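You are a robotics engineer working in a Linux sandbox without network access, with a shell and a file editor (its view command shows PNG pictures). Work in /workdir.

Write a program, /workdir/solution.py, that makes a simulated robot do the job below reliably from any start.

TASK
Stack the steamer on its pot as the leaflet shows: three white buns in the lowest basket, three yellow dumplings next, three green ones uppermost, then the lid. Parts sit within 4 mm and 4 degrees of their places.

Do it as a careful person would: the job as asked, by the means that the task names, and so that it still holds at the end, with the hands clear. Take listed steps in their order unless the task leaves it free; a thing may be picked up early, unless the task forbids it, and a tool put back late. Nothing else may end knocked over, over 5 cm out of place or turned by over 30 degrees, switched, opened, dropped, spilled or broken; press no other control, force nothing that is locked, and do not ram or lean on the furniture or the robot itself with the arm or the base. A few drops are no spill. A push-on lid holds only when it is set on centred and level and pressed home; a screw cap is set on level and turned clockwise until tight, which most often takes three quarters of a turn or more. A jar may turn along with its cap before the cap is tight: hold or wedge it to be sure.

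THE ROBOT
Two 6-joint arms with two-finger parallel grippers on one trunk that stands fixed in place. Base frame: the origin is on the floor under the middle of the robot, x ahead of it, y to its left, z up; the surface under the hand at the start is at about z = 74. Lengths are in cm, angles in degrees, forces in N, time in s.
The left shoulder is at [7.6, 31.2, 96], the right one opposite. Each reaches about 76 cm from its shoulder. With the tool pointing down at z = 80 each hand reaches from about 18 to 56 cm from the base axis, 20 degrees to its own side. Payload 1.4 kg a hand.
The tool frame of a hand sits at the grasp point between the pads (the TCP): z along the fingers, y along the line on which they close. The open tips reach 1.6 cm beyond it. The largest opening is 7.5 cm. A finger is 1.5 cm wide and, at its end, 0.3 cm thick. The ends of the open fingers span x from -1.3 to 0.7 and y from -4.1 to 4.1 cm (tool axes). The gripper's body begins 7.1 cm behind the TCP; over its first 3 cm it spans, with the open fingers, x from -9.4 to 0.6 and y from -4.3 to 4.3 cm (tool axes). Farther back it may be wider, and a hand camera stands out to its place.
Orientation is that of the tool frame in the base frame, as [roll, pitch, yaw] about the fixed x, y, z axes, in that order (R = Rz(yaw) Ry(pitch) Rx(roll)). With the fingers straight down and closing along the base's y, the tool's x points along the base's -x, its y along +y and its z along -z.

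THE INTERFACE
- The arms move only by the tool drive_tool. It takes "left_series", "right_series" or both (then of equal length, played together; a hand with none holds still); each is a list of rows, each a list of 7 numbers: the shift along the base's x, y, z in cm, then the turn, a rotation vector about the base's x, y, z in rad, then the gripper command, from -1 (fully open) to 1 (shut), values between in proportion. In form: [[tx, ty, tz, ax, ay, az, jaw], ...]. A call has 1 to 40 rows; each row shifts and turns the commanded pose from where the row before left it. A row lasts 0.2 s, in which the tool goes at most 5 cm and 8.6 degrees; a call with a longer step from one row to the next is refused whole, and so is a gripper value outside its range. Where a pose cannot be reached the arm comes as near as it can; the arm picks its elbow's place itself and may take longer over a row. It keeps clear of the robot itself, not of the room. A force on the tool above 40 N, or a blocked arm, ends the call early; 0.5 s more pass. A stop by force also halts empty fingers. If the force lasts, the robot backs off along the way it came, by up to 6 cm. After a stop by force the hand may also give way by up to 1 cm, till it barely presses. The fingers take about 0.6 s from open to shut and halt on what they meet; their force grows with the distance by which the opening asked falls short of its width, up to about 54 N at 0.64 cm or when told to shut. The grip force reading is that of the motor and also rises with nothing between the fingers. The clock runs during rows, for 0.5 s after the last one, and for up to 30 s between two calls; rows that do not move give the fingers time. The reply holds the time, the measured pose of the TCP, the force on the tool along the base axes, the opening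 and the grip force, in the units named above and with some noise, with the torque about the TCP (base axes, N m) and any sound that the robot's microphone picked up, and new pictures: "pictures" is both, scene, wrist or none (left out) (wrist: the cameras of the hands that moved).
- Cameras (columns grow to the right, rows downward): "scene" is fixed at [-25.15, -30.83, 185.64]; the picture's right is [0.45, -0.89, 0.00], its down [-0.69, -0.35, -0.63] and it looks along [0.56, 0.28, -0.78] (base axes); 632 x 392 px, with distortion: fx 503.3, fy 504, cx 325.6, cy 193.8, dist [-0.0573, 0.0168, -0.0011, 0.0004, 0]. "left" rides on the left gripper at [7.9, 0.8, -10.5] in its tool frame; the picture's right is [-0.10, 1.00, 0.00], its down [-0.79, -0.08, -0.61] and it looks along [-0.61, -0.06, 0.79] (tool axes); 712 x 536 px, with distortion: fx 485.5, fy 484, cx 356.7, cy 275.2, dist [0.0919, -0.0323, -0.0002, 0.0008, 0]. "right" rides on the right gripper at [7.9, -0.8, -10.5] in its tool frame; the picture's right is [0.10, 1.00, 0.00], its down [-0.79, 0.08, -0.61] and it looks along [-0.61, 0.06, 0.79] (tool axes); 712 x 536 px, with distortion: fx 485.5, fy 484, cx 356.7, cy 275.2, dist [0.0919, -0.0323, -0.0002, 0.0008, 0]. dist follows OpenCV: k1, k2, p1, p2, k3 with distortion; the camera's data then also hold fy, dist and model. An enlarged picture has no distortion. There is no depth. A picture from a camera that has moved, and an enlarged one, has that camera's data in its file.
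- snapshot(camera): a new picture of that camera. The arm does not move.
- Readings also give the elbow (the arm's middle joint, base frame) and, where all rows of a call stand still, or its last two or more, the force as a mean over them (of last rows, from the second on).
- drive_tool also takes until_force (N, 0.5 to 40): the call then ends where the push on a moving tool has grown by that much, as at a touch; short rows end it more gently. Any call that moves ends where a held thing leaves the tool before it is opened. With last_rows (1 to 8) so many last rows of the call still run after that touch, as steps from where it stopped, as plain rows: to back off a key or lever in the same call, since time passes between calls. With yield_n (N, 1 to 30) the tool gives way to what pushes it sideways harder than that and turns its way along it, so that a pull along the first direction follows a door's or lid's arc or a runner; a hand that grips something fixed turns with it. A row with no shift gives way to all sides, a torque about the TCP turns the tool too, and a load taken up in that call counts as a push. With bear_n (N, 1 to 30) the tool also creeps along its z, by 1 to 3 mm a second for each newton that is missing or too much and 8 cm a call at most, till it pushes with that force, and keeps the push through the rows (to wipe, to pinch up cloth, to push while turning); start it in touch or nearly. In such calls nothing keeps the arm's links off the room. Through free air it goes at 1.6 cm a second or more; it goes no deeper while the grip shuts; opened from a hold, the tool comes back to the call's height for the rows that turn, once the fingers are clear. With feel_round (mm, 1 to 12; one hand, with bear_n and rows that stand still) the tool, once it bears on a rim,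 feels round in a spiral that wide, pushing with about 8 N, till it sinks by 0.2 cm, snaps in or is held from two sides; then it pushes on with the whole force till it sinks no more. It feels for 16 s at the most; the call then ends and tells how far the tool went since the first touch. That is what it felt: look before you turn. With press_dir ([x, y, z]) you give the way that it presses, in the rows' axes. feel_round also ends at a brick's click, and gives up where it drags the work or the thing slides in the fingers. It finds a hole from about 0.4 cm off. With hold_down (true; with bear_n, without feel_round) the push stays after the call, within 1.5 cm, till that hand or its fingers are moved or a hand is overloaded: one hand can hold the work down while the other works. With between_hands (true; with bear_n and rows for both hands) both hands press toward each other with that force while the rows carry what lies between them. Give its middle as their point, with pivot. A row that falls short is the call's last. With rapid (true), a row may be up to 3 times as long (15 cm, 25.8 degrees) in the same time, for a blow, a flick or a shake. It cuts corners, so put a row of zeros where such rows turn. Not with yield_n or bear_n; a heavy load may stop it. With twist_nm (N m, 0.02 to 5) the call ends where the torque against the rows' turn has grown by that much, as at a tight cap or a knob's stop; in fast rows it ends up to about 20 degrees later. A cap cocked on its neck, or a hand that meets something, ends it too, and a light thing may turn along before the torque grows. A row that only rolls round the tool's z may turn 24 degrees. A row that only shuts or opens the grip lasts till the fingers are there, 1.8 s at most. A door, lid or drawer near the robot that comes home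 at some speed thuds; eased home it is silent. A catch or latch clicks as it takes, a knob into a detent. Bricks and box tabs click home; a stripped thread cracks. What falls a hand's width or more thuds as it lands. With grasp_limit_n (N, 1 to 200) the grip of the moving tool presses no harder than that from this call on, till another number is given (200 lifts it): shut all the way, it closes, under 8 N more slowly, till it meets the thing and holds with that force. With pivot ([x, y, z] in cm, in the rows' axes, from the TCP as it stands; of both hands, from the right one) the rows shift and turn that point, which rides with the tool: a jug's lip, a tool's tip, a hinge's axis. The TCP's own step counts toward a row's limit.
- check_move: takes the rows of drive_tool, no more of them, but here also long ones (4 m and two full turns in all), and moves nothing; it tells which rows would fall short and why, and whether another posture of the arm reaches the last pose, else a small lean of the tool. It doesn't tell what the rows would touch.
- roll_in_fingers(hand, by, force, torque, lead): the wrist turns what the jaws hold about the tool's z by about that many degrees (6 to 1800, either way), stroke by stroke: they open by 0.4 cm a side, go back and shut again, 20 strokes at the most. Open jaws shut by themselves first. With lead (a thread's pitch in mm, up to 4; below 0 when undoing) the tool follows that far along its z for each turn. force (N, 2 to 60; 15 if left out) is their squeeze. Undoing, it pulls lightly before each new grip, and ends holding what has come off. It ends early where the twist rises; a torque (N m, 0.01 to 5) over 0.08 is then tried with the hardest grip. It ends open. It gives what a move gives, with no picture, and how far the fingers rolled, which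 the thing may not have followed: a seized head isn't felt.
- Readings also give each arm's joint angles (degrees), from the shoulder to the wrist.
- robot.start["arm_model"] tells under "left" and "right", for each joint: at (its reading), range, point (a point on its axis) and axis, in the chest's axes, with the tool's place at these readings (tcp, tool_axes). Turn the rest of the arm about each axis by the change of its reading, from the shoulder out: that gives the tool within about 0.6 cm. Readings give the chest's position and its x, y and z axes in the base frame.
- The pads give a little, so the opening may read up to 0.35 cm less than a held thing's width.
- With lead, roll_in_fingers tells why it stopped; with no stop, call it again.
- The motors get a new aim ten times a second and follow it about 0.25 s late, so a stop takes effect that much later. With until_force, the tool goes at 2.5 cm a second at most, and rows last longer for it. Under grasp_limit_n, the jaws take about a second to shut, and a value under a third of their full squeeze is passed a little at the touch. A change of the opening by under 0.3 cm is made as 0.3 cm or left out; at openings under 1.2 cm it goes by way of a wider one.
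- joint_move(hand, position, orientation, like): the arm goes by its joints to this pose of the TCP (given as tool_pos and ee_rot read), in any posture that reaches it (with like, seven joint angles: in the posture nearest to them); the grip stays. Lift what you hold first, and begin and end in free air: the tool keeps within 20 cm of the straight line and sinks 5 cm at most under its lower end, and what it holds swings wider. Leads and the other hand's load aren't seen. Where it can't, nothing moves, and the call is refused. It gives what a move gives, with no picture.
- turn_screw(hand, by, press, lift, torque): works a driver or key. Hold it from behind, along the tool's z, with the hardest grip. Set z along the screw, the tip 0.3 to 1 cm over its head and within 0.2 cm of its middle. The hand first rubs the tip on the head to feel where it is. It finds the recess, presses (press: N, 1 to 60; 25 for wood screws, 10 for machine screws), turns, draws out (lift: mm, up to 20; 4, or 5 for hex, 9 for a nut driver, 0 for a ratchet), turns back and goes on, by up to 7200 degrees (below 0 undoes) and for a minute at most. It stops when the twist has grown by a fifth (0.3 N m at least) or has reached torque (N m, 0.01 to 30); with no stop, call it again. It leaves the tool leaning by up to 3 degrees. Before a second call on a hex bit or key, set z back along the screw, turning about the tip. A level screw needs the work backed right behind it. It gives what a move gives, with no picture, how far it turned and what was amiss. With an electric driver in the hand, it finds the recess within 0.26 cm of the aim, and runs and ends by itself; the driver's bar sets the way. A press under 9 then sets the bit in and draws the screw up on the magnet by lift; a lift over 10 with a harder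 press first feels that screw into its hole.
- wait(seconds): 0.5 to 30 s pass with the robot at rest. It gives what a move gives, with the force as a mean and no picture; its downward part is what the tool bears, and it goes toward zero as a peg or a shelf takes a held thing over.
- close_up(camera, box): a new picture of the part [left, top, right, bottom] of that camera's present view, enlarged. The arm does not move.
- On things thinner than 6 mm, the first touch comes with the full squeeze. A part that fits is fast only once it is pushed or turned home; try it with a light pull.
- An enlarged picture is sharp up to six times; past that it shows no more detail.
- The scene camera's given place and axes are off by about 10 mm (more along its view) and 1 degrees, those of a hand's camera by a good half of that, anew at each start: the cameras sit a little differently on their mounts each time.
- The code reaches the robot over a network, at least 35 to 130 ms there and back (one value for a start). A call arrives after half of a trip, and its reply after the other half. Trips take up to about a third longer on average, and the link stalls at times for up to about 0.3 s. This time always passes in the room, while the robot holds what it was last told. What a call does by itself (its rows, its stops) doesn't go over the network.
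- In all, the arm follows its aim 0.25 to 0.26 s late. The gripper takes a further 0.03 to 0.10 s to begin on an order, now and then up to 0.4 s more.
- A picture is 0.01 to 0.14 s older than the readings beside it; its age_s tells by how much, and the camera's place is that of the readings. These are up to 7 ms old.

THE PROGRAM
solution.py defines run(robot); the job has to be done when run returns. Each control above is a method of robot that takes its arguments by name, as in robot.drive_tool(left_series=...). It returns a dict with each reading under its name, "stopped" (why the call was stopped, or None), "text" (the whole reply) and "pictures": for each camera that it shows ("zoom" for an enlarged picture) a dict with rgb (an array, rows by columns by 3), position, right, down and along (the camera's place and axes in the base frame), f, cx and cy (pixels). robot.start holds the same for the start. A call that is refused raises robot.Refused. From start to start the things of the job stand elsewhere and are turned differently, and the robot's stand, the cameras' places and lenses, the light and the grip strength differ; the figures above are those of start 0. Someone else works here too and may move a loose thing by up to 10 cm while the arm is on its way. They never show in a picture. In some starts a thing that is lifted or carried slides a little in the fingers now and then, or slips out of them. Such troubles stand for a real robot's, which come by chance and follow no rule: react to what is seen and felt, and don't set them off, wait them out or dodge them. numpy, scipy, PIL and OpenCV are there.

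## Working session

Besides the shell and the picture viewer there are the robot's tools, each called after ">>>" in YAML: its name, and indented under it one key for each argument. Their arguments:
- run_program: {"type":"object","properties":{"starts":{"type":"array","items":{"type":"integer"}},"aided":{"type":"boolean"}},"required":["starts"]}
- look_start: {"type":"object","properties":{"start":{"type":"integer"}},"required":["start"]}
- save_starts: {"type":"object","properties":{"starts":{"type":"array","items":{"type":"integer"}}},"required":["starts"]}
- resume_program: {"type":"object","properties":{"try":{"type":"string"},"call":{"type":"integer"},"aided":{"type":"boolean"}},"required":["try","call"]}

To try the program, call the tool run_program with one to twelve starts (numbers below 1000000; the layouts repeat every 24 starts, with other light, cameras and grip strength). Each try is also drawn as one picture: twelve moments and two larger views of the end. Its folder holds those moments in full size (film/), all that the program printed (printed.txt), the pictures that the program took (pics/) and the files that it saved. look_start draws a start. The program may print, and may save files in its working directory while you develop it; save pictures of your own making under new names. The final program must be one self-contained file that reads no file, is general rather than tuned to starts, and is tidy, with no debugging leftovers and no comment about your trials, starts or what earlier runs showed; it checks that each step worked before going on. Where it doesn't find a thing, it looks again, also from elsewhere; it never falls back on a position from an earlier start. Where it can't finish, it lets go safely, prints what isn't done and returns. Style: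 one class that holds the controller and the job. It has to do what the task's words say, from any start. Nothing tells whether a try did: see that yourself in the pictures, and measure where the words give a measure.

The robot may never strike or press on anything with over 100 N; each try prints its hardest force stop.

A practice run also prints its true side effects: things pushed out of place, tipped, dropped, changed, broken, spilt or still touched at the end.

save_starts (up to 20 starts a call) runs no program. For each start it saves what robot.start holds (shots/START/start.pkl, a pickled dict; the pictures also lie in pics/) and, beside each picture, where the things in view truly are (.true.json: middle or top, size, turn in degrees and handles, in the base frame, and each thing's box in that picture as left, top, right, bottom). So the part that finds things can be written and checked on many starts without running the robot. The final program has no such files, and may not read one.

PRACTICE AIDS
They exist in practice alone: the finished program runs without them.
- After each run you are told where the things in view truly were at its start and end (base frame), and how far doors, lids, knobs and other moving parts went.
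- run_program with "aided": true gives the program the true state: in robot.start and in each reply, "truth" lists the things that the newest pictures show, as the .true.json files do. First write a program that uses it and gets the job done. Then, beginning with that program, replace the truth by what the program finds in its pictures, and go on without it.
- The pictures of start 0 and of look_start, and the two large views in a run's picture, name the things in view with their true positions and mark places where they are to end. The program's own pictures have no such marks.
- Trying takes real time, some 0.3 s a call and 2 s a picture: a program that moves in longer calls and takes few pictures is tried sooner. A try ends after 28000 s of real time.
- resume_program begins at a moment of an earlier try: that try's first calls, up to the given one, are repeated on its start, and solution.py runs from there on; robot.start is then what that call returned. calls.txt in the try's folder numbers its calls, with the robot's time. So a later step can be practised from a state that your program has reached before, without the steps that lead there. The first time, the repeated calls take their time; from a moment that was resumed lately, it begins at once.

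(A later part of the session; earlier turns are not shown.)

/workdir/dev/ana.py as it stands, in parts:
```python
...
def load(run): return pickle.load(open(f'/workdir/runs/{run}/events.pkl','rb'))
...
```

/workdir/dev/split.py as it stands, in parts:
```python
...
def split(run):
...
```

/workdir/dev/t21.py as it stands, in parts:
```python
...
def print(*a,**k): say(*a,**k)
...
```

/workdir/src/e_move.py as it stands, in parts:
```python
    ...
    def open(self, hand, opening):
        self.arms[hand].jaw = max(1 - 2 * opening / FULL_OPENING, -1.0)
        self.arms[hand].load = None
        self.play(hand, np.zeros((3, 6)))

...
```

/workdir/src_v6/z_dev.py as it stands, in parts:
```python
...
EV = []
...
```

```bash
cd /workdir/dev; cat tile.py; python3 tile.py t.png 2 1 ../runs/035_start45/v079.jpg ../runs/035_start45/v086.jpg ../runs/035_start45/v090.jpg ../runs/035_start45/v097.jpg; head -60 ../runs/035_start45/dev.log | cut -c1-200; cat ../src/b_est.py
```

```text
import sys, cv2, numpy as np
def tile(ims, cols, scale=1.0):
    ims=[cv2.resize(i,None,fx=scale,fy=scale,interpolation=cv2.INTER_AREA) if scale!=1 else i for i in ims]
    H=max(i.shape[0] for i in ims);W=max(i.shape[1] for i in ims)
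    ims=[cv2.copyMakeBorder(i,0,H-i.shape[0],0,W-i.shape[1],0) for i in ims]
    while len(ims)%cols: ims.append(ims[0]*0)
    return np.vstack([np.hstack(ims[k:k+cols]) for k in range(0,len(ims),cols)])
if __name__=='__main__':
    out=sys.argv[1]; cols=int(sys.argv[2]); sc=float(sys.argv[3])
    ims=[]
    for f in sys.argv[4:]:
        i=cv2.imread(f); cv2.putText(i,f.split('/')[-1][:-4],(5,22),0,0.7,(0,255,255),2); ims.append(i)
    cv2.imwrite(out,tile(ims,cols,sc))
discover basket [ 48.2  -12.05  74.  ] 0.82 | 0.82 0/66 g0.0 [0.84 0.76 0.86 0.79 0.94 0.97 0.97]
discover basket [78.65 20.5  74.  ] 0.82 | 0.33 0/27 g0.0 [0.79 0.   0.   0.   0.95 0.   0.   0.65 0.75]
discover basket [72. 38. 74.] 0.78 | 0.47 0/65 g0.0 [0.   0.93 0.71]
discover basket [79.7 19.8 74. ] 0.66 | 0.34 0/48 g0.0 [0.78 0.   0.   0.   0.95 0.   0.   0.69 0.82]
discover basket [77.6 19.8 74. ] 0.65 | 0.33 0/40 g0.0 [0.78 0.   0.   0.   0.95 0.   0.   0.62 0.82]
discover basket [79.7 21.2 74. ] 0.61 | 0.70 0/0 g0.0 [0.79 0.81 0.55 0.57 0.91 0.75 0.59 0.84 0.85]
discover lid [28.25 -6.8  74.  ] 0.55 | 0.39 0/27 g0.0 [0.   0.98]
discover lid [27.55 -5.05 74.  ] 0.51 | 0.63 0/-26 g0.0 [0.57 1.  ]
discover pot [62.9  5.1 74. ] 0.75 | 0.80 0/23 g0.0 [0.62 0.78 0.74 0.6  0.98 0.97 0.88 0.97 0.9  0.95]
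discover green [44.35  6.85 75.2 ] 0.74 | 0.82 0/-172 g0.0 [0.78 0.95 0.97 0.83 0.9  0.8  0.95]
discover green [48.55 19.45 75.2 ] 0.74 | 0.83 0/-166 g0.0 [1.   0.75 0.88 0.88 0.93 0.95 0.85]
discover green [54.15 25.05 75.2 ] 0.73 | 0.86 0/141 g0.0 [0.78 0.97 0.9  0.97 0.9  1.   0.9 ]
discover shumai [49.95 12.45 75.2 ] 0.82 | 0.88 0/153 g0.0 [0.85 0.93 0.97 0.94 0.97 0.95 1.  ]
discover shumai [37.35  8.6  75.2 ] 0.75 | 0.78 0/75 g0.0 [0.96 0.84 0.75 0.63 0.97 1.   0.76]
discover shumai [59.75 30.3  75.2 ] 0.74 | 0.75 0/109 g0.0 [0.8  0.8  0.93 0.95 0.88]
discover bun [55.55 18.05 75.2 ] 0.83 | 0.81 0/21 g0.0 [0.85 0.78 1.   1.   0.8  0.72 0.95]
discover bun [42.95 13.85 75.2 ] 0.81 | 0.85 0/91 g0.0 [1.   0.82 0.95 0.97 0.95 0.82]
discover bun [61.15 23.3  75.2 ] 0.8 | 0.76 0/30 g0.0 [0.8  0.82 0.8  0.93 0.57 0.8  0.95]
handles 46.3
plan basket [70.8 38.8 74. ] left 2.11 4.0 tilt 40.0 incline 0.0 lean 0.0 heads 30.0 33.0
   viewpoint r merit -1.4 heading 56 slant 50.0 span 29 roll 120.0
   route r -9 0 0 ends [10.9  3.8] least 2.9
   route l 0 0 0 ends [8.6 1.9] least 1.9
   look 47 l t105 1 | sl 0.7 sh0.88 n2126 est -0.2
   settle 49 True 2 [ 1.2  -0.96 -1.03  0.03  0.63 -0.67] -> [-0.19 -0.07  0.   -0.32  2.18  0.44]
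   look 52 l t112 1 | ba 0.85/64 e[-0.25 -0.65 -0.07] tl1/0 | ba 0.91/19 e[-0.25 -0.65 -0.07] tl1/0 | sl 0.9 sh0.76 n1393 est 0.1
   settleH 53 True 1 [ 1.04  0.45  0.    0.11 -0.33  0.24] -> [ 0.08  0.11  0.   -0.36  1.74 -0.01]
   settle 56 True 3 [-0.21  0.03 -1.3  -0.63  2.89 -0.02] -> [ 0.09 -0.02 -0.07  0.32  1.47  0.2 ]
closed basket 0.61 [-0.09  0.04 -0.17  0.52  1.96  0.44]
   setting merit 1.70 [  0.     0.     0.     0.     0.   -44.05] held [   3.49   -7.44    3.79   36.21 -135.    -11.72]
   route l 0 0 0 ends [2.4 1.4] least 1.4
   viewpoint r merit -3.2 heading 44 slant 50.0 span 33 roll 90.0
   route r -9 0 0 ends [0.9 4. ] least 0.9
   look 64 l t138 2 | 
   look 66 r t140 4 | po 0.84/10 e[0. 0. 0.] tl0/0 | ba* 0.96/2 e[ 0.16  0.11 -0.13] tl5/5 | sl* 2.1 sh0.72 n8579 est 1.9
   setting merit 1.70 [  0.     0.     0.     0.     0.   -49.91] held [   2.7    -7.31    3.74   35.06 -135.05  -14.83]
   settle 67 True 1 [ 0.09 -0.44 -0.55  2.46  0.41 -5.54] -> [ 0.04 -0.2   0.2  -0.01 -0.1  -1.95]
   look 70 r t146 4 | po 0.68/6 e[0. 0. 0.] tl0/0 | ba* 0.96/6 e[ 0.03  0.03 -0.08] tl1/2 | sl 2.2 sh0.71 n3843 est 0.9 | sl* 2.4 sh0.89 n9367 est 2.1
   setting merit 1.70 [  0.     0.     0.     0.     0.   -50.15] held [   2.72   -7.23    3.7    34.98 -135.11  -15.07]
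   settleH 76 False 6 [ 0.65  0.11  0.   -0.2  -0.28  0.15] -> [0.09 0.04 0.   0.15 0.43 0.31]
   look 79 r t159 3 | ba* 0.94/5 e[ 0.08  0.08 -0.03] tl1/1 | sl 2.4 sh0.86 n4547 est 1.4 | sl* 2.5 sh0.89 n9482 est 2.2
seated? [ -0.07   0.09   0.07   0.28  -0.85 -50.33] -0.0
   release 80 [2.43 2.43 2.43] 2.32
   viewpoint l merit -0.8 heading 1 slant 55.0 span 29 roll -60.0
   route l -9 0 0 ends [2.4 6.1] least 2.4
   look 86 l t172 4 | ba 0.98/7 e[ 0.16 -0.06 -0.43] tl1/0 | sl 2.8 sh0.91 n7167 est 1.8 | sl 3.2 sh0.90 n9916 est 3.1
   viewpoint r merit -1.0 heading 44 slant 55.0 span 29 roll 120.0
   route r -9 0 0 ends [4.2 5.7] least 4.2
   look 90 r t177 2 | ba 0.91/24 e[ 0.29  0.18 -0.21] tl0/0 | ba 0.93/8 e[ 0.29  0.18 -0.21] tl0/0 | sl 2.9 sh0.88 n10176 est 3.0 | sl 2.7 sh0.85 n5330 est 2.0
reviewed basket [0.32 0.21 0.2  0.7 ] [2]
plan basket [63.5  5.7 78.9] left 2.12 4.0 tilt 32.0 incline 0.0 lean 0.0 heads 20.0 19.0
   viewpoint r merit -1.0 heading 32 slant 50.0 span 29 roll 90.0
   route r -9 0 0 ends [5.8 3.4] least 3.4
   route l 0 0 0 ends [3.1 1.8] least 1.8
   look 97 l t189 3 | ba 0.88/23 e[ 0.23 -0.14 -0.32] tl1/0 | ba 0.86/8 e[ 0.23 -0.14 -0.32] tl1/0 | sl 3.1 sh0.89 n3297 est 3.0 | sl 2.7 sh0.82 n1378 est 2.0
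   settle 98 True 1 [-0.02 -0.99  0.23  0.68 -0.2  -1.11] -> [ 0.04  0.14  0.24  0.56  0.47 -0.13]
   look 101 l t195 3 | ba 0.92/13 e[ 0.36 -0.12 -0.38] tl1/0 | sl 3.3 sh0.87 n3221 est 3.1
   settleH 102 True 1 [ 0.34 -0.01  0.   -0.02 -0.07 -0.33] -> [ 0.13  0.08  0.    0.15  0.42 -0.3 ]
   settle 106 True 4 [-0.07  0.16 -1.17  0.54  1.55 -0.29] -> [-0.04  0.1   0.08 -0.91  1.02 -0.51]
closed basket 0.61 [ 0.02  0.1   0.1  -0.92  0.8  -0.19]
class Steamer:
    """The controller and the job."""

    def __init__(self, robot):
        self.robot = robot
        self.random = np.random.default_rng(0)
        self.things, self.slots, self.homes, self.last_places = [], [], [], {}
        self.board = self.leaflet = self.handles = None
        self.base = Record(kind="pot", thing=None)
        self.state = np.concatenate([usual for _ in HANDS for usual, _ in ARM_ERRORS.values()]).astype(float)
        self.covariance = np.diag(np.concatenate([spread for _ in HANDS for _, spread in ARM_ERRORS.values()]) ** 2)
        self.arms, self.posture = {}, {}
        for i, hand in enumerate(HANDS):
            joints = self.read_joints(robot.start, hand)
            first = 6 * len(ARM_ERRORS) * i
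            self.arms[hand] = Record(
                aim=joints.copy(), jaw=-1.0, extra_lag=np.zeros((2, 6)), load=None, retreat=0,
                mount=inv(self.read_pose(robot.start, hand)) @ self.read_camera(robot.start["pictures"][hand]),
                errors={name: slice(first + 6 * k, first + 6 * k + 6) for k, name in enumerate(ARM_ERRORS)})
            self.posture[hand] = Record(joints=joints, slack=np.zeros(6), opening=FULL_OPENING)

    # ------------------------------------------------------------ readings
    @staticmethod
    def read_pose(reply, hand):
        turn = Rotation.from_euler("xyz", reply[hand + "_ee_rot"], degrees=True).as_rotvec(degrees=True)
        return frame(reply[hand + "_tool_pos"], turn)

    @staticmethod
    def read_camera(picture):
        axes = np.array([picture["right"], picture["down"], picture["along"]], float).T
        return frame(picture["position"], Rotation.from_matrix(axes).as_rotvec(degrees=True))

    def read_joints(self, reply, hand):
        """The joint readings, sharpened by the tool's place, which is read more finely."""
        joints = np.array(reply[hand + "_joint angles"], float)[[0, 1, 3, 4, 5, 6]] - (0, 0, 0, 0, 90, 0)
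        if hand == "left":
            joints *= (-1, 1, 1, 1, -1, -1)
        pose = forward(hand, joints)
        slopes = step(pose, forward(hand, joints + 0.01 * np.eye(6)))[:, :3] / 0.01
        miss = reply[hand + "_tool_pos"] - pose[:3, 3]
        return joints + slopes @ np.linalg.solve(slopes.T @ slopes + 0.02 * np.eye(3), miss)

    # ------------------------------------------------------------ the estimate
    def assume(self, posture):
        """Take the arms to be in this posture; the part of their error that is local fades."""
        for hand in HANDS:
            keep = np.exp(-norm(posture[hand].joints - self.posture[hand].joints) / 20)
            wobble = self.arms[hand].errors["wobble"]
            self.state[wobble] *= keep
            self.covariance[wobble] *= keep
            self.covariance[:, wobble] *= keep
            self.covariance[wobble, wobble] += (1 - keep ** 2) * np.diag(ARM_ERRORS["wobble"][1]) ** 2
        self.posture = dict(posture)

    def tool(self, hand, state=None, joints=None):
        """Where the tool truly is at the present joint readings, or would be at others."""
        state = self.state if state is None else state
        joints = self.posture[hand].joints if joints is None else joints
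        error = {name: state[..., part] for name, part in self.arms[hand].errors.items()}
        true = (joints + error["zero"] + error["play"] * self.posture[hand].slack
                + error["sag"] * weight_torques(hand, joints))
        stand = frame(shoulder(hand)) @ nudge(error["stand"]) @ frame(-shoulder(hand))
        return stand @ forward(hand, true) @ frame((0, 0, -12)) @ nudge(error["wobble"]) @ frame((0, 0, 12))

    def mount(self, hand, state=None):
        state = self.state if state is None else state
        return self.arms[hand].mount @ nudge(state[..., self.arms[hand].errors["mount"]])

    def camera(self, hand, state=None):
        return self.tool(hand, state) @ self.mount(hand, state)

    def own_pose(self, thing, state=None):
        """A thing's pose in the frame of the hand that holds it, else in the room."""
        five = (self.state if state is None else state)[..., thing.part]
        return thing.origin @ frame(five[..., :3], five[..., [3, 4, 4]] * (1, 1, 0))

    def pose(self, thing, state=None):
        pose = self.own_pose(thing, state)
        return self.tool(thing.hand, state) @ pose if thing.hand else pose

    def place(self, thing):
        return self.pose(thing)[:3, 3]

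    def centre(self, thing):
        return apply(self.pose(thing), [middle(thing.kind)])[0]

    def add(self, kind, pose, spread):
        size = len(self.state)
        self.state, self.covariance = np.pad(self.state, (0, 5)), np.pad(self.covariance, (0, 5))
        thing = Record(part=slice(size, size + 5), kind=kind, hand=None, misses=0, slats=0.0, slats_doubt=np.inf)
        self.things.append(thing)
        self.reset(thing, pose, spread)
        return thing

    def reset(self, thing, pose, spread, hand=None):
        """Forget where a thing was, and expect it near this pose in the room or in a hand."""
        thing.origin, thing.hand = pose, hand
        self.forget(thing.part, np.diag(spread) ** 2)

    def forget(self, part, covariance):
        self.state[part] = self.covariance[part] = self.covariance[:, part] = 0
        self.covariance[part, part] = covariance

    def loosen(self, thing, spread):
        """Allow that a thing has moved, and with it what is stacked on it."""
        motion = np.zeros((len(self.state), 5))
        motion[thing.part] = np.diag(spread)
        for rider in self.riders(thing):
            motion[rider.part][:3] = (inv(rider.origin) @ thing.origin)[:3, :3] @ motion[thing.part][:3]
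        self.covariance = self.covariance + motion @ motion.T

    def riders(self, thing):
        """The placed parts that rest on a thing, directly or not."""
        direct = [slot.thing for slot in self.slots if slot.thing and slot.below.thing is thing]
        return direct + [rider for part in direct for rider in self.riders(part)]

    def is_placed(self, thing):
        return any(slot.thing is thing for slot in self.slots)

    def uncovered(self):
        """All things but those under a placed basket or lid."""
        covered = [slot.below for slot in self.slots if slot.thing and slot.kind not in LAYERS]
        covered += [slot for slot in self.slots if slot.kind in LAYERS and slot.below in covered]
        return [thing for thing in self.things if thing not in [slot.thing for slot in covered]]

    def leave(self, thing, height, spread):
        """Hand a held thing over to the room, level at a height. Its place keeps its tie to the arm's errors."""
        pose = self.pose(thing)
        origin = frame((*pose[:2, 3], height), bearing(pose[:3, 0]) * UP)
        change = np.eye(len(self.state))
        change[thing.part] = 0
        change[thing.part][:2] = self.slopes(lambda state: (inv(origin) @ self.pose(thing, state))[..., :2, 3])[1]
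        self.covariance = change @ self.covariance @ change.T
        self.state[thing.part] = 0
        thing.origin, thing.hand = origin, None
        self.loosen(thing, spread)

    def slopes(self, function):
        values = function(self.state + np.vstack([0 * self.state, 0.01 * np.eye(len(self.state))]))
        return values[0], (values[1:] - values[0]).T / 0.01

    def correct(self, predict, measured, noise):
        """An iterated Kalman update with a measurement of predict(state)."""
        before = self.state
        for _ in range(3):
            expected, slopes = self.slopes(predict)
            gain = np.linalg.solve(slopes @ self.covariance @ slopes.T + noise, slopes @ self.covariance).T
            self.state = before + gain @ (measured - expected + slopes @ (self.state - before))
        self.covariance = self.covariance - gain @ slopes @ self.covariance
        self.covariance = (self.covariance + self.covariance.T) / 2

    # ------------------------------------------------------------ seeing
    def develop(self, hand, picture):
        rgb = np.asarray(picture["rgb"])
        soft = cv2.GaussianBlur(np.sqrt(rgb.astype(np.float32)), (0, 0), 0.8)
        fine, coarse, grain = edge_maps(soft)
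        return Record(hand=hand, posture=dict(self.posture), soft=soft, fine=fine, coarse=coarse, grain=grain,
                      tints=tint_maps(rgb), distortion=picture["dist"], seen=[],
                      focal=np.array([picture["f"], picture["fy"]]), centre=np.array([picture["cx"], picture["cy"]]))

    def enter(self, view):
        """Go to the moment of a view, and mark the pixels that the robot itself does not cover."""
        self.assume(view.posture)
        view.pose = self.camera(view.hand)
        view.clear = np.zeros(view.soft.shape[:2], np.uint8)
        view.clear[6:-60, 6:-6] = 1
        for hand in HANDS:
            into_view = inv(view.pose) @ self.tool(hand)
            for side in (-1, 1):
                points = apply(into_view, finger(side, self.posture[hand].opening))
                if points[:, 2].min() > 2:
                    hull = cv2.convexHull(project(view, points).astype(np.int32))
                    cv2.fillConvexPoly(view.clear, hull, 0)
                    cv2.polylines(view.clear, [hull], True, 0, 8)
        centres, radii = self.bulk(OTHER[view.hand], self.posture[OTHER[view.hand]].joints)
        centres = apply(inv(view.pose), centres)
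        for centre, pixel, radius in zip(centres, project(view, centres), radii):
            if centre[2] > 4 and abs(pixel).max() < 2000:
                cv2.circle(view.clear, pixel.astype(int).tolist(), int(radius * view.focal[0] / centre[2]), 0, -1)

    def unhidden(self, view, points, skip=None):
        """Which of these points in the room no known thing hides."""
        shown = np.ones(len(points), bool)
        for thing in self.things:
            if thing is not skip:
                local = apply(inv(self.pose(thing)), np.vstack([points, view.pose[:3, 3]]))
                shown &= ~blocks(thing.kind, local[:-1], local[-1])
        return shown

    def visible(self, view, kind, pose, skip=None):
        """The part of an outline that no other part hides or borders on, for a pose in the camera's frame."""
        eye = inv(pose)[:3, 3]
        points, tangents = outline(kind, eye)
        nearest = 4 if skip and skip.hand else 9
        in_room = apply(view.pose @ pose, points)
        keep = self.unhidden(view, in_room, skip) & (apply(pose, points)[:, 2] > nearest)
        if kind not in LAYERS:
            keep &= ~blocks(kind, points, eye)
            for other in self.things:
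                if other is not skip and other.kind not in LAYERS:
                    keep &= distance(other.kind, apply(inv(self.pose(other)), in_room)) > 0.7
        return points[keep], tangents[keep]

    def hunt(self, view, pose, spread, points, tangents):
        """The change of pose, within its spread, that lays an outline best on the picture's edges."""
        best, factor = np.zeros(6), np.linalg.cholesky(spread)
        trials = self.random.normal(size=(40, 6)) @ factor.T
        blur = np.median(project(view, apply(pose @ nudge(trials), points)).std(0).max(1))
        count, width = int(np.clip(25 * blur ** 2, 200, 5000)), 1.5
        while blur * width > 1.5:
            trials = best + width * self.random.normal(size=(count, 6)) @ factor.T
            trials[count // 2] = best
            maps = view.coarse if blur * width > 6 else view.fine
            total, shown = edge_score(view, maps, pose @ nudge(trials), points, tangents)
            oddness = (np.linalg.solve(factor, trials.T) ** 2).sum(0)
            best = trials[np.argmax(total / np.maximum(shown, 0.7 * shown[count // 2] + 1) - 0.003 * oddness)]
            count, width = 400, 0.55 * width
        return best

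    def match(self, view, thing, least_support=0.55, most_oddness=40):
        """Fit a thing's outline to a view and learn from it.

        Returns the share of the outline that lies on edges: 0 if the thing is not there, None if too little shows.
        """
        def apparent(state):
            illusion = pinched * state[..., self.arms[view.hand].errors["illusion"]]
            return inv(self.camera(view.hand, state)) @ self.pose(thing, state) @ nudge(illusion)

        def relative(state):
            return step(np.eye(4), inv(pose) @ apparent(state))

        if thing.kind == "basket" and thing.hand == view.hand:
            return None
        soft = thing.kind in LAYERS
        pinched = soft and thing.hand == view.hand
        view.pose = self.camera(view.hand)
        pose = apparent(self.state)
        points, tangents = self.visible(view, thing.kind, pose, thing)
        needed = 14 if pinched else 8 if soft and thing.hand else 18 if soft else 40
        if lookup(view.clear, project(view, apply(pose, points))).sum() < needed or pose[2, 3] > 60:
            return None
        error = np.diag(SOFT_OUTLINE_ERROR if soft else OUTLINE_ERROR) ** 2
        size_error = inv(pose)[:3, 3] * (0.008 if pinched else 0.02 if soft else 0.002)
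        error[:3, :3] += np.outer(size_error, size_error)
        slopes = self.slopes(relative)[1]
        spread = slopes @ self.covariance @ slopes.T + error
        spread[5], spread[:, 5], spread[5, 5] = 0, 0, 1e-4
        change = self.hunt(view, pose, spread, points, tangents)
        scale = max(1.0, 25 / pose[2, 3]) * (1.5 if soft else 1)
        for reach in (3.5, 2.5, 2, 2):
            points, tangents = self.visible(view, thing.kind, pose @ nudge(change), thing)
            pixels, normals = edge_pixels(view, pose @ nudge(change), points, tangents)
            keep = lookup(view.clear, pixels) > 0
            if keep.sum() < 0.7 * needed:
                return None
            points, pixels, normals = points[keep], pixels[keep], normals[keep]
            offsets, found = trace(view, pixels, normals, reach * scale)
            moved = project(view, apply(pose @ nudge(change + 0.01 * np.eye(6)), points))
            rows, more = ((moved - pixels) * normals).sum(2).T / 0.01, np.zeros(6)
            for _ in range(4):
                misfit = offsets - rows @ more
                weights = found / (1 + (misfit / (0.3 * reach * scale)) ** 2) / (0.7 * scale) ** 2
                certainty = rows.T @ (rows * weights[:, None]) + 1e-4 * np.eye(6)
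                pull = rows.T @ (weights * offsets)
                more = np.linalg.solve(certainty + inv(spread), pull - inv(spread) @ change)
            change = change + more
        support = np.mean(found & (abs(misfit) < 1.2 * scale))
        oddness = change @ inv(spread) @ change
        view.log = getattr(view, "log", []) + [(thing, support, oddness, len(points), pixels, found)]  # DEV
        if support < least_support or oddness > most_oddness:
            return 0
        self.correct(relative, change - more + np.linalg.solve(certainty, pull), inv(certainty) + error)
        return support

    def study(self, view):
        """Match all known things to a view, the best known first. One that does not fit may have moved a little."""
        self.enter(view)
        view.seen = []
        doubt = np.diag(self.covariance)
        for thing in sorted(self.uncovered(), key=lambda t: (bool(t.hand), t.kind in LAYERS, doubt[t.part][:3].sum())):
            found = self.match(view, thing, most_oddness=20)
            if found == 0:
                before = self.covariance
                self.loosen(thing, SLID if thing.hand else SHIFTED if self.is_placed(thing) else NUDGED)
                if not view.seen:
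                    wobble = self.arms[view.hand].errors["wobble"]
                    self.covariance[wobble, wobble] += np.diag(ARM_ERRORS["wobble"][1]) ** 2 * 9
                found = self.match(view, thing, least_support=0.7, most_oddness=20)
                if not found:
                    self.covariance = before
                    thing.misses += 1
            if found:
                thing.misses = 0
                view.seen.append(thing)
        for thing in view.seen:
            if thing.kind == "basket" and not self.riders(thing):
                self.read_slats(view, thing)
        return view

    def learn_fingertips(self, views):
        """The fingertips stay dark in all views of a camera; they tell how it sits on the hand."""
        view = views[0]
        mean = np.mean([v.soft.mean(2) for v in views], 0)
        opening = view.posture[view.hand].opening
        for side in (-1, 1):
            tip = np.array([FINGERTIP]) * (1, side, 1) + (0, side * opening / 2, 0)
            column, row = project(view, apply(inv(self.mount(view.hand)), tip))[0].astype(int)
            top, left = max(row - 80, 0), max(column - 80, 0)
            window = mean[top:row + 120, left:column + 80]
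            dark = window < (np.percentile(window, 8) + np.percentile(window[:60], 50)) / 2
            labels = cv2.connectedComponents(dark.astype(np.uint8))[1]
            rows, columns = np.nonzero(labels == np.bincount(labels[-1], labels[-1] > 0).argmax())
            if rows.min() > 0:
                pixel = (left + columns[rows < rows.min() + 3].mean(), top + rows.min())
                self.correct(lambda state: project(view, apply(inv(self.mount(view.hand, state)), tip))[..., 0, :],
                             np.array(pixel), 2.0 ** 2 * np.eye(2))

    def coloured_spots(self, view):
        """The green dumplings and the pink tops of the yellow ones: (kind, height, pixel, place)."""
        spots = []
        for kind, tint, height, radius in (("green", "green", 1.5, 1.85), ("shumai", "pink", 2.8, 1.2)):
            mask = cv2.morphologyEx(view.tints[tint].astype(np.uint8), cv2.MORPH_CLOSE, np.ones((5, 5)))
            _, _, boxes, centres = cv2.connectedComponentsWithStats(mask)
            for (left, top, width, tall, area), pixel in zip(boxes[1:], centres[1:]):
                ray = view.pose[:3, :3] @ np.r_[(pixel - view.centre) / view.focal, 1]
                depth = (BOARD_TOP + height - view.pose[2, 3]) / min(ray[2], -0.1)
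                size = max(width, tall) * depth / view.focal[0] / 2
                whole = min(left, top) > 0 and view.clear[top:top + tall, left:left + width].mean() > 0.97
                if whole and area > 0.6 * width * tall and 0.7 < size / radius < 1.4 and depth < 55:
                    spots.append((kind, height, pixel, view.pose[:3, 3] + depth * ray - (0, 0, height)))
        return spots

    def rough_in(self, views):
        """Bring the arms' errors down to millimetres, with the coloured dumplings as landmarks."""
        for view in views:
            self.enter(view)
            spots = self.coloured_spots(view)
            pairs = [(i, thing, self.place(thing) - spot[3]) for i, spot in enumerate(spots)
                     for thing in self.things if thing.kind == spot[0]]
            shifts = np.array([shift for _, _, shift in pairs]).reshape(-1, 3)
            known = {}
            if len(pairs) and norm(shifts, axis=1).min() < 10:
                agree = norm(shifts[:, None] - shifts, axis=2) < 2.5
                best = np.argmax(agree.sum(1) - norm(shifts, axis=1) / 5 - 9 * (norm(shifts, axis=1) > 10))
                known = {i: thing for (i, thing, _), same in zip(pairs, agree[best]) if same}
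            for i in sorted(range(len(spots)), key=lambda i: i not in known):
                kind, height, pixel, place = spots[i]
                thing = known.get(i) or self.add(kind, frame(place), (10, 10, 0.1, 0.1, 0.1))
                self.correct(lambda state: project(view, apply(
                    inv(self.camera(view.hand, state)) @ self.pose(thing, state), [(0, 0, height)]))[..., 0, :],
                    pixel, 2.5 ** 2 * np.eye(2))
        self.things = []

    def bulk(self, hand, joints):
        """Balls (centres, radii) that cover an arm's links, gripper body and camera."""
        lens = self.mount(hand)[:3]
        balls = [(-0.6, y, -8.5, 1.6) for y in (-4.5, -1.5, 1.5, 4.5)]
        balls += [(x, y, -8.5, 2.0) for x in (-4, -8) for y in (-4, 0, 4)]
        balls += [(-4.4, 0, z, 3.4) for z in (-11.5, -14.5, -17.5)]
        balls += [(*(lens[:, 3] - behind * lens[:, 2]), radius) for behind, radius in ((0.6, 1.2), (2.3, 1.8))]
        balls += [(x, 0, -12.3, 0.9) for x in (0.5, 2.5, 4.5, 6.5)]
        balls = np.array(balls)
        frames = links(hand, joints + self.state[self.arms[hand].errors["zero"]])
        centres = [apply(self.tool(hand, joints=joints), balls[:, :3]),
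                   apply(frames[1], [(0, 0, z) for z in (14, 20, UPPER_ARM)]),
                   apply(frames[2], [(-6, 0, z) for z in (0, 6, 12, 18, 24.5)]),
                   apply(frames[3], [(0, 0, 4), (-3.5, 0, 7.4), (-7, 0, 7.4)])]
        return np.concatenate(centres, -2), np.r_[balls[:, 3], [4.0] * 11]
```

View /workdir/dev/t.png

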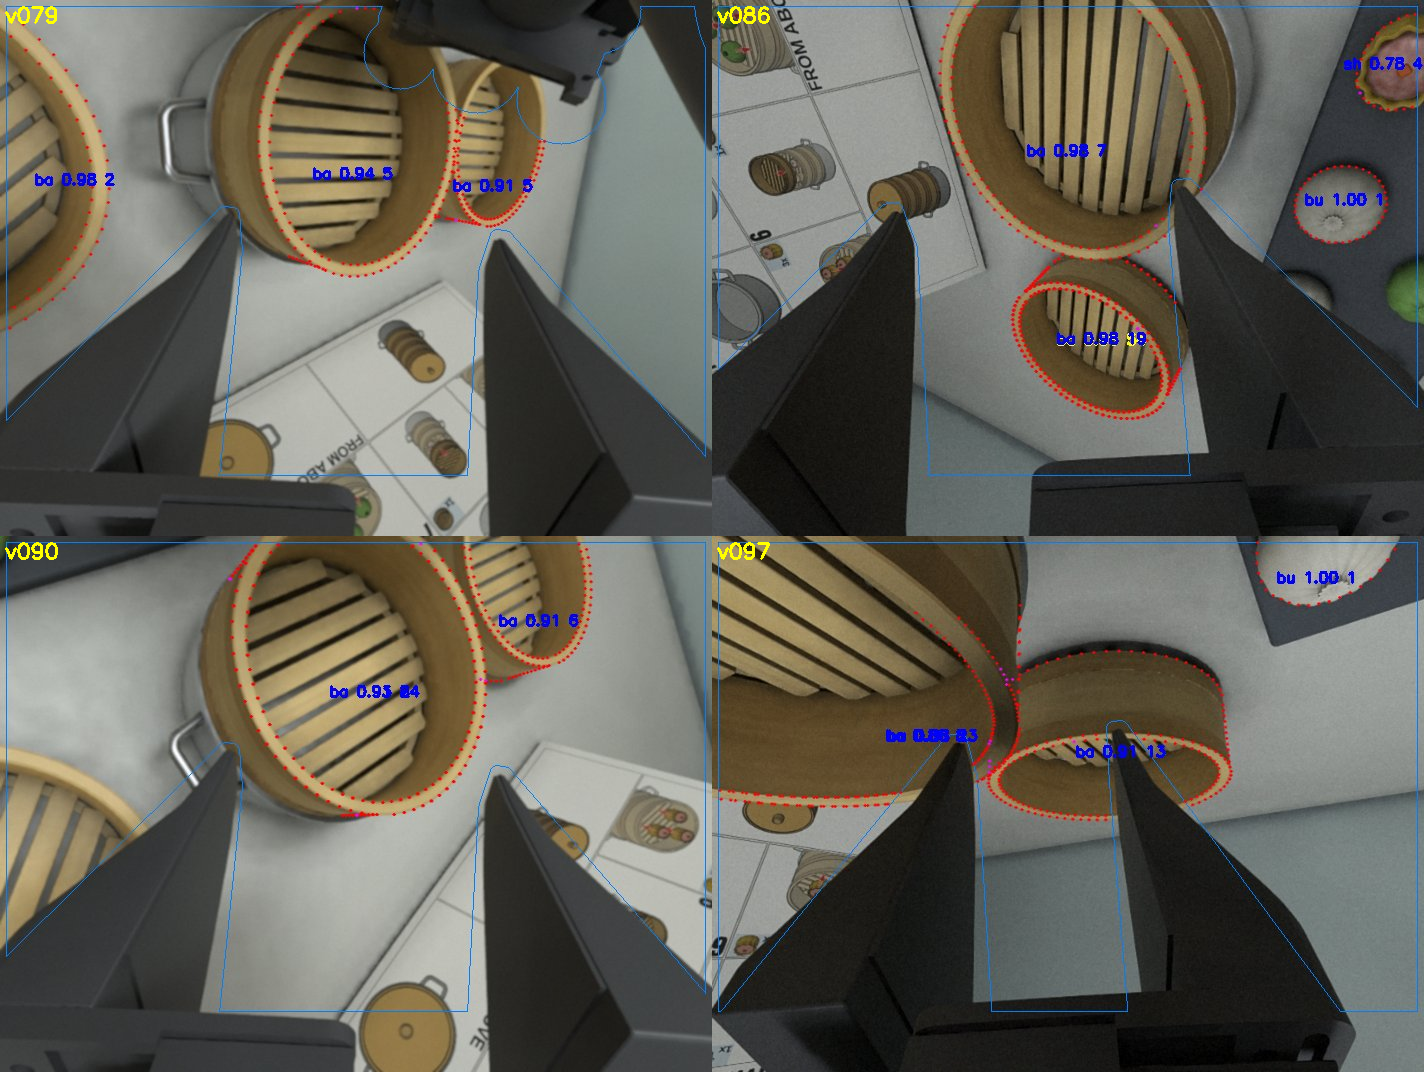

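```bash
cd /workdir/dev; cat rep.py; cat ana.py | head -60; cat ../src/c_find.py
```

```text
"""Offline replay of a try's events with the present estimator."""
import os; os.environ['OMP_NUM_THREADS']=os.environ['OPENBLAS_NUM_THREADS']='1'
import sys, pickle, glob, time, builtins
SRC=os.environ.get('SRC','/workdir/src')
src=''.join(open(f).read() for f in sorted(glob.glob(SRC+'/[a-y]_*.py')))
for pair in filter(None,os.environ.get('SUB','').split('@@')):
    a,b=pair.split('=>'); assert a in src,a; src=src.replace(a,b)
exec(src); cv2.setNumThreads(1)
np.set_printoptions(precision=2,suppress=True,linewidth=200)
z=open('/workdir/src/z_dev.py').read(); exec(z[z.index('def overlay'):z.index('EV = []')])
say=builtins.print
def print(*a,**k): pass
POT=np.array([63.3,3.9,74])
class Done(Exception): pass
def save(S,f):
    T=S.T; S.T=None; pickle.dump(S.__dict__,open(f,'wb')); S.T=T
def replay(run,hook=None,upto=10**9,state=None):
    d=f'/workdir/runs/{run}/'; start,EV=pickle.load(open(d+'events.pkl','rb'))
    files=[f for f in sorted(glob.glob(d+'pics/*.png'),key=lambda f:int(os.path.basename(f).split('_')[0])) if '/000_' not in f]
    S=Steamer(Record(start=start)); S.steps=S.lay_out(); V={}; places={}; S.T={e[1]:e[3] for e in EV if e[0]=='truth'}; S.run_name=run
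    def un(x):
        if isinstance(x,list): return [un(y) for y in x]
        if isinstance(x,dict): return {k:un(y) for k,y in x.items()}
        if isinstance(x,tuple) and len(x)==2 and isinstance(x[0],str):
            if x[0]=='view': return V[x[1]]
            if x[0]=='slot': return S.slots[x[1]]
            if x[0]=='record': return Record(**x[1])
            if x[0]=='thing':
                k,p,h=places[x[1]]; return min(S.of_kind(k),key=lambda t:norm(S.place(t)-p)+50*(t.hand!=h))
        return x
    first=0
    if state:
        T=S.T; S.__dict__.update(pickle.load(open(state,'rb'))); S.T=T; first=S.at; places=S.known; files=files[sum(e[0]=='view' for e in EV[:first]):]
    for S.at,e in list(enumerate(EV))[first:]:
        if e[1]>upto: break
        S.n=e[1]; S.known=places
        if e[0]=='view':
            p=dict(e[3]); p['rgb']=cv2.imread(files.pop(0))[...,::-1].copy(); v=V[e[1]]=S.develop(e[2],p); v.rgb=p['rgb']; v.n=e[1]
            for k in sorted(V)[:-14]: del V[k]
        elif e[0]=='op':
            a=un(e[3])
            if e[2]=='study': a[0].log=[]
            if hook: hook(S,'before',e[2],a)
            getattr(S,e[2])(*a)
            if e[2] in('hand_over','lose'):
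                for arm in S.arms.values():
                    if arm.load is a[0]: arm.load=None
            if e[4]: places=e[4]
            if hook: hook(S,'after',e[2],a)
    return S
def err(S,t,n=None):
    """estimate minus truth of a thing's middle, with the pot as the gauge"""
    mid=apply(S.pose(t),[(0,0,SHAPES[t.kind].height/2)])[0]-S.place(S.base.thing)+POT
    for m in range(n or S.n,(n or S.n)-3,-1):
        c=[np.array(x[1:4]) for x in S.T.get(m,[]) if x[0]==t.kind and norm(np.array(x[1:4])-mid)<3]
        if c: return mid-min(c,key=lambda x:norm(x-mid))
    return np.full(3,np.nan)
def batch(fn,pattern):
    from multiprocessing import Pool
    runs=[d.split('/')[-1] for p in pattern.split(',') for d in sorted(glob.glob(f'/workdir/runs/{p}'))]
    with Pool(os.cpu_count()) as P: return dict(zip(runs,P.map(fn,runs,1)))
import sys,pickle,glob,numpy as np
from numpy.linalg import norm
np.set_printoptions(precision=2,suppress=True,linewidth=200)
IDEAL=np.array([(63.3,3.9)])+3.65*np.array([(np.cos(a),np.sin(a)) for a in np.radians([-45,75,195])])
def load(run): return pickle.load(open(f'/workdir/runs/{run}/events.pkl','rb'))
def final(run):
    start,EV=load(run); out=[]
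    last={}
    for e in EV:
        if e[0]=='truth':
            for k in ('bun','shumai','green','basket','lid'):
                ts=[t for t in e[3] if t[0]==k and norm(np.array(t[1:3])-(63.3,3.9))<7]
                for t in ts:
                    if k in('basket','lid'): last[k,round((t[3]-82.1)/5)]=t
                    elif abs(t[3]-{'bun':82.1,'shumai':87,'green':92}[k])<.6: last[k,norm(IDEAL-t[1:3],axis=1).argmin()]=t
    s=''
    for L,k in enumerate(('bun','shumai','green')):
        b=last.get(('basket',L))
        if not b: continue
        o=np.array(b[1:3])-(63.3,3.9); s+=' B%.2f'%norm(o)
        for i in range(3):
            t=last.get((k,i))
            if t:
                d=np.array(t[1:3])-IDEAL[i]; s+=' %s(%+.2f,%+.2f)%s%s'%(k[0],*d,'!' if max(norm(d),norm(d-o))>.35 else ' ','T%d'%t[5] if t[5]>3 else '')
            else: s+=' -'
    print(run[9:].ljust(3),s)
if __name__=='__main__':
    for d in sorted(glob.glob(f'/workdir/runs/{sys.argv[1]}_*')): final(d.split('/')[-1])
    # ------------------------------------------------------------ finding things
    def find_board(self):
        """The dumplings stand in two rows along the middle of their board."""
        places = np.array([self.place(thing)[:2] for thing in self.things if thing.kind in LAYERS], np.float32)
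        centre, (first, second), angle = cv2.minAreaRect(places)
        self.board = frame((*centre, BOARD_TOP), (angle + 90 * (first < second)) * UP)

    def beyond_board(self, points):
        return (abs(apply(inv(self.board), points)[..., :2]) - BOARD_SIZE / 2).max(-1)

    def free_places(self, kind, centre=None, reach=np.inf):
        """Places where a part could stand: on the table, the board or the slats of an open basket."""
        x, y = grid(*(np.arange(*span, 0.35) for span in WORK_AREA))
        places = np.c_[x, y, np.full(len(x), TABLE)]
        if centre is not None:
            places = places[norm(places[:, :2] - centre[:2], axis=1) < reach]
        if kind in LAYERS:
            places[:, 2] = BOARD_TOP if self.board is None else np.where(self.beyond_board(places) < 0, BOARD_TOP, TABLE)
        radius = SHAPES[kind].radius
        free = np.ones(len(places), bool)
        for thing in sorted(self.things, key=lambda t: self.place(t)[2]):
            apart = norm(places[:, :2] - self.place(thing)[:2], axis=1)
            free &= apart > 0.85 * (radius + SHAPES[thing.kind].radius)
            if kind in LAYERS and thing.kind == "basket":
                within = apart < WALL - 0.85 * radius
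                places[within, 2] = self.place(thing)[2] + FLOOR
                free |= within
        return places[free]

    def search(self, kind, views, places):
        """How well a part at each of these places fits the views, by its colour and its outline."""
        shape = SHAPES[kind]
        spots = np.vstack([radius * level(np.arange(0, 360, 60.0)) + height * UP for radius, height in shape.spots])
        tinted, tint_count, edges, edge_count = np.zeros((4, len(places)))
        in_range = []
        for view in views:
            points = apply(inv(view.pose), places[:, None] + spots)
            pixels = project(view, points)
            clear = (lookup(view.clear, pixels) > 0) & (points[..., 2] > 8) & (points[..., 2] < 55)
            tinted += (clear & lookup(view.tints[shape.tint], pixels)).sum(1)
            tint_count += clear.sum(1)
            in_range.append(clear.sum(1) >= 3)
        colour = tinted / np.maximum(tint_count, 6)
        cells = np.round(places / (6, 6, 0.5)) @ (1e6, 1e3, 1)
        for cell in np.unique(cells[colour > 0.4]):
            members = np.flatnonzero((cells == cell) & (colour > 0.4))
            for view, near in zip(views, in_range):
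                some = members[near[members]]
                if len(some):
                    poses = inv(view.pose) @ frame(places[some])
                    points, tangents = self.visible(view, kind, inv(view.pose) @ frame(places[some].mean(0)))
                    every = 1 if kind in LAYERS else 3
                    total, shown = edge_score(view, view.coarse, poses, points[::every], tangents[::every])
                    edges[some] += total
                    edge_count[some] += shown
        return edges / (edge_count + 8) * np.minimum(0.4 + 0.8 * colour, 1)

    def suppose(self, kind, views, pose, spread):
        """Try out a part near a pose: how well the views bear it out, and what the estimate would then be."""
        before = self.state, self.covariance, self.posture
        thing, supports, doubt = self.add(kind, pose, spread), [], 0
        for view in views:
            self.enter(view)
            support = self.match(view, thing)
            if support is not None:
                supports.append(support)
            if support and kind == "shumai":
                doubt += 0.5 * self.wrong_end(view, thing)
        guess = Record(thing=thing, pose=self.pose(thing), estimate=(self.state, self.covariance, self.posture),
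                       likely=np.count_nonzero(supports) > len(supports) / 2,
                       merit=(sum(supports) - doubt) / (len(supports) + 0.5))
        guess.supports = np.array(supports)  # DEV
        self.things.remove(thing)
        self.state, self.covariance, self.posture = before
        return guess

    def wrong_end(self, view, shumai):
        """How plainly a view shows a shumai's pink top where its bottom should be, or the other way round."""
        pose = inv(self.camera(view.hand)) @ self.pose(shumai)
        facing = -unit(pose[:3, 3]) @ pose[:3, 2]
        end = 0.7 * level(np.arange(0, 360, 45.0)) + (facing > 0) * SHAPES["shumai"].height * UP
        return abs(facing) * np.mean(lookup(view.tints["pink"], project(view, apply(pose, end))) != (facing > 0))

    def discover(self, kind, views, count, centre=None, reach=np.inf, rests=()):
        """Add up to count parts of a kind that the views show, upright or resting at these tilts, and return them."""
        places = self.free_places(kind, centre, reach)
        scores = self.search(kind, views, places)
        lies = [tilt * level(angle) for tilt in rests for angle in range(0, 360, 40 if tilt % 180 else 360)]
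        found = []
        for _ in range(count + 3):
            if len(found) == count or scores.max(initial=0) < 0.45:
                break
            place = places[scores.argmax()]
            guesses = [self.suppose(kind, views, frame(place), STANDING)]
            for lie in lies:
                pose = frame(middle(kind), lie) @ frame(-middle(kind))
                guess = self.suppose(kind, views, frame(place - lowest(kind, pose) * UP) @ pose, TUMBLED)
                guess.gap = (lowest(kind, guess.pose) - places[:, 2])[abs(lowest(kind, guess.pose) - places[:, 2]).argmin()]  # DEV
                guess.merit -= np.interp(abs(lowest(kind, guess.pose) - places[:, 2]).min(), (0.2, 0.6), (0.06, 0.2))
                guesses.append(guess)
            best = max(guesses, key=lambda guess: guess.merit)
            self.guesses = guesses  # DEV
            print("discover", kind, place, round(scores.max(), 2), *["| %.2f %.0f/%.0f g%.1f" % (g.merit, np.degrees(np.arccos(min(g.pose[2, 2], 1))), bearing(g.pose[:3, 2]), getattr(g, "gap", 0)) for g in guesses[:1] + sorted(guesses[1:], key=lambda g: -g.merit)[:4]], best.supports)  # DEV
            if best.likely:
                self.state, self.covariance, self.posture = best.estimate
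                self.things.append(best.thing)
                found.append(best.thing)
            scores[norm(places - place, axis=1) < (1.7 * SHAPES[kind].radius if best.likely else 1.2)] = 0
        return found

    def read_slats(self, view, basket):
        """Learn the way in which a basket's slats run: along it, the shade of its floor changes least."""
        x, y = np.meshgrid(*[np.arange(-6.2, 6.21, 0.1)] * 2)
        pose = inv(self.camera(view.hand)) @ self.pose(basket)
        points = np.c_[x.ravel(), y.ravel(), np.full(x.size, FLOOR)]
        pixels = project(view, apply(pose, points))
        shown = self.unhidden(view, apply(self.pose(basket), points)) & (lookup(view.clear, pixels) > 0)
        shown = cv2.erode((shown.reshape(x.shape) & (np.hypot(x, y) < 6.2)).astype(np.float32), np.ones((7, 7)))
        if shown.sum() < 1200:
            return
        floor = cv2.remap(view.soft.mean(2), pixels.reshape(*x.shape, 2).astype(np.float32), None, cv2.INTER_LINEAR)
        usual = cv2.GaussianBlur(floor * shown, (0, 0), 5) / (cv2.GaussianBlur(shown, (0, 0), 5) + 1e-6)
        shade, points = (floor - usual)[shown > 0], points[shown.ravel() > 0]

        def explained(angle):
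            strips = (points @ level(angle + 90) * 10 + 70).astype(int)
            return (np.bincount(strips, shade) ** 2 / (np.bincount(strips) + 3)).sum() / (shade @ shade + 1e-9)

        angles = max(np.arange(0, 180, 2.0), key=explained) + np.arange(-3, 3.1, 0.5)
        shares = np.array([explained(angle) for angle in angles])
        weights = np.maximum(shares - 0.9 * shares.max(), 0) + 1e-9
        doubt = 0.5 + 1000 / shown.sum()
        view.slats = getattr(view, "slats", []) + [(basket, weights @ angles / weights.sum(), shares.max(), shown.sum())]  # DEV
        if shares.max() > 0.45:
            surprise = wrap(weights @ angles / weights.sum() - basket.slats, 180)
            gain = 1 / (1 + doubt / max(basket.slats_doubt, (surprise / 3) ** 2))
            basket.slats, basket.slats_doubt = basket.slats + gain * surprise, gain * doubt

    def slat_bearing(self, basket):
        return bearing(self.pose(basket)[:3, :3] @ level(basket.slats))

    def read_handles(self, views, pot):
        """The bearing of the pot's handles, taken so that the pot's back is away from the robot."""
        shares = np.linspace(0.1, 0.9, 4)[:, None, None]
        wire = (HANDLE[:-1] + shares * np.diff(HANDLE, axis=0)).reshape(-1, 2)
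        wire = np.c_[np.vstack([wire, -wire]), np.full(2 * len(wire), HANDLE_HEIGHT)]
        tangents = np.tile(unit(np.pad(np.diff(HANDLE, axis=0), ((0, 0), (0, 1)))), (8, 1))
        angles = bearing(self.place(pot)) + np.arange(0, 180, 1.0)
        scores = np.zeros(len(angles))
        for view in views:
            self.enter(view)
            if self.match(view, pot):
                for i, angle in enumerate(angles):
                    pose = inv(self.camera(view.hand)) @ frame(self.place(pot), angle * UP)
                    eye = inv(pose)[:3, 3]
                    keep = ~blocks("pot", wire, eye)
                    for side in (-1, 1):
                        edge = wire + side * HANDLE_WIRE * unit(np.cross(tangents, eye - wire))
                        scores[i] += edge_score(view, view.fine, pose[None], edge[keep], tangents[keep])[0][0]
        near = (scores.argmax() + np.arange(-3, 4)) % len(angles)
        weights = scores[near] - scores[near].min() + 1e-9
        return angles[scores.argmax()] + weights @ np.arange(-3, 4) / weights.sum()
```

```bash
cd /workdir/dev; cat > gauge.py <<'E'
from ana import *
H={'pot':3,'basket':2.9,'lid':2.95,'bun':1.7,'shumai':1.6,'green':1.6}
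def fit(places,truth):
    P=[];Q=[];K=[]
    for k,p,h in places.values():
        if h: continue
        c=[np.array(t[1:4]) for t in truth if t[0]==k and abs(t[3]-p[2]-H[k])<1.5]
        if not c: continue
        q=min(c,key=lambda q:norm(q[:2]-p[:2]))
        if norm(q[:2]-p[:2])<6: P.append(complex(*p[:2]));Q.append(complex(*q[:2]));K.append(k)
    P=np.array(P);Q=np.array(Q)
    if len(P)<4: return None
    a=((P-P.mean())*np.conj(Q-Q.mean())).sum()/(abs(Q-Q.mean())**2).sum()
    r=abs(P-P.mean()-a/abs(a)*(Q-Q.mean()))
    return np.degrees(np.angle(a)),abs(a),r.max(),np.sqrt((r**2).mean()),K[r.argmax()],len(P)
for b in sys.argv[1].split(','):
  for d in sorted(glob.glob(f'/workdir/runs/{b}_*')):
    run=d.split('/')[-1]; start,EV=load(run); seen={}; out=[]
    hd=[l for l in open(d+'/dev.log') if l.startswith('handles')]
    allt=[]
    for e in EV:
        if e[0]=='truth':
            for t in e[3]:
                allt=[u for u in allt if not(u[0]==t[0] and norm(np.array(u[1:4])-t[1:4])<2)]+[t]
        if e[0]=='op' and e[2] in('take_stock','seat') and e[4]:
            f=fit(e[4],allt)
            if f: out.append('%.1f/%.3f/%.2f%s'%(f[0],f[1],f[2],f[4][:2]))
    print(run,hd and hd[0].strip(),*out[:4])
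E
timeout 500 python3 gauge.py 031,033,035
```

```text
031_start26 handles 45.3 0.2/0.999/0.18gr 0.2/0.999/0.18gr 0.3/0.998/0.13bu 0.4/0.998/0.14bu
031_start29 handles 45.0 0.4/0.999/0.17sh 0.5/0.999/0.16sh 0.6/0.999/0.13sh 0.6/0.999/0.13sh
031_start30 handles 44.5 -0.3/0.999/0.15sh -0.3/0.999/0.15sh -0.2/0.999/0.12sh -0.2/0.998/0.13sh
031_start31 handles 46.3 1.8/0.998/0.18gr 1.8/0.998/0.19gr 1.7/0.998/0.16gr 1.7/0.998/0.16gr
031_start32 handles 44.6 -0.4/0.997/0.17sh -0.4/0.997/0.15sh -0.3/0.997/0.13sh -0.3/0.997/0.13sh
031_start33 handles 44.5 -0.2/0.997/0.16li -0.1/0.997/0.15li -0.1/0.998/0.12sh -0.1/0.998/0.13sh
031_start34 handles 45.3 0.3/0.998/0.13gr 0.3/0.997/0.13gr 0.3/0.997/0.12gr 0.3/0.997/0.13gr
031_start35 handles 45.8 1.0/0.999/0.14sh 1.0/0.999/0.14bu 1.1/0.999/0.11gr 1.1/0.998/0.11gr
031_start36 handles 44.0 -0.6/1.001/0.13bu -0.6/1.001/0.12bu -0.6/1.002/0.11bu -0.6/1.002/0.11bu
031_start37 handles 45.2 0.7/0.998/0.12sh 0.6/0.998/0.12sh 0.7/0.997/0.14sh 0.7/0.997/0.14sh
031_start38 handles 44.3 -0.4/0.998/0.17sh -0.4/0.998/0.18sh -0.4/0.998/0.17sh -0.4/0.998/0.18sh
031_start46 handles 44.0 -1.0/0.998/0.13gr -1.0/0.998/0.13gr -0.9/0.998/0.12sh -0.9/0.998/0.12sh
033_start25 handles 43.9 -0.7/0.997/0.18sh -0.6/0.997/0.19sh -0.6/0.998/0.15sh -0.7/0.998/0.16sh
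033_start27 handles 44.2 -0.6/0.999/0.12gr -0.6/0.999/0.14gr -0.5/0.999/0.11gr -0.5/0.998/0.10gr
033_start28 handles 44.7 -0.1/0.998/0.14gr -0.1/0.998/0.13gr -0.1/1.000/0.14gr -0.1/1.000/0.13li
033_start31 handles 47.0 2.3/0.998/0.21gr 2.0/0.999/0.14ba 1.7/0.998/0.13ba 1.7/0.998/0.16ba
033_start32 handles 44.9 -0.3/0.997/0.21sh -0.3/0.997/0.19sh -0.2/0.997/0.12sh -0.2/0.997/0.12sh
033_start34 handles 45.3 0.4/0.998/0.12li 0.4/0.998/0.11sh 0.4/0.997/0.11li 0.3/0.997/0.11li
033_start36 handles 44.1 -0.7/1.001/0.13bu -0.7/1.001/0.13bu -0.7/1.001/0.09bu -0.7/1.002/0.11ba
033_start39 handles 45.1 0.2/1.000/0.14gr 0.2/1.000/0.13gr 0.2/0.998/0.25gr 0.2/0.998/0.26gr
033_start40 handles 45.0 0.1/0.999/0.11sh 0.1/0.999/0.11sh 0.2/0.998/0.11sh 0.2/0.998/0.11sh
033_start41 handles 46.8 1.7/0.995/0.35sh 2.2/0.996/0.33sh 2.4/0.996/0.22sh 2.4/0.995/0.22sh
033_start42 handles 44.0 -0.9/0.999/0.17bu -0.8/0.999/0.12gr -0.8/0.998/0.10gr -0.8/0.998/0.10gr
033_start43 handles 45.1 0.5/0.998/0.12gr 0.5/0.998/0.12gr 0.4/0.998/0.11bu 0.5/0.998/0.11bu
035_start25 handles 43.5 -0.7/0.998/0.12sh -0.6/0.998/0.12sh -0.5/1.000/0.12gr -0.5/1.000/0.13gr
035_start27 handles 44.2 -0.7/1.000/0.10gr -0.6/0.999/0.12gr
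035_start36 handles 43.9 -0.8/1.001/0.14bu -0.7/1.001/0.13bu -0.7/1.001/0.16bu -0.7/1.001/0.16bu
035_start39 handles 45.2 0.3/1.000/0.16gr 0.3/1.001/0.15gr 0.4/0.999/0.11gr 0.4/0.999/0.11gr
035_start43 handles 45.4 0.5/0.998/0.17gr 0.6/0.998/0.16gr 0.6/0.997/0.13gr 0.6/0.997/0.14gr
035_start44 handles 45.8 0.9/0.999/0.15sh 0.9/0.999/0.15sh 0.9/0.999/0.15sh 0.9/0.999/0.15sh
035_start45 handles 46.3 1.1/0.975/1.01ba 6.3/0.993/0.49sh 6.7/0.996/0.28sh 6.7/0.992/0.30sh
035_start47 handles 43.9 -0.5/0.999/0.13bu -0.3/0.999/0.14gr -0.2/0.999/0.11gr -0.2/0.998/0.11gr
035_start48 handles 45.6 1.0/0.999/0.10li 1.0/0.998/0.11li 1.0/0.998/0.11li 0.9/0.994/0.30bu
035_start49 handles 44.1 -0.8/0.998/0.11sh -0.8/0.999/0.11sh -0.7/1.000/0.08sh -0.7/1.000/0.07gr
035_start50 handles 45.4 0.4/1.000/0.13bu 0.4/1.000/0.14bu 0.5/0.999/0.10gr 0.5/0.999/0.10gr
035_start51 handles 45.6 0.8/0.999/0.12gr 0.8/0.999/0.12gr 0.9/0.998/0.11gr 1.0/0.998/0.10bu
```

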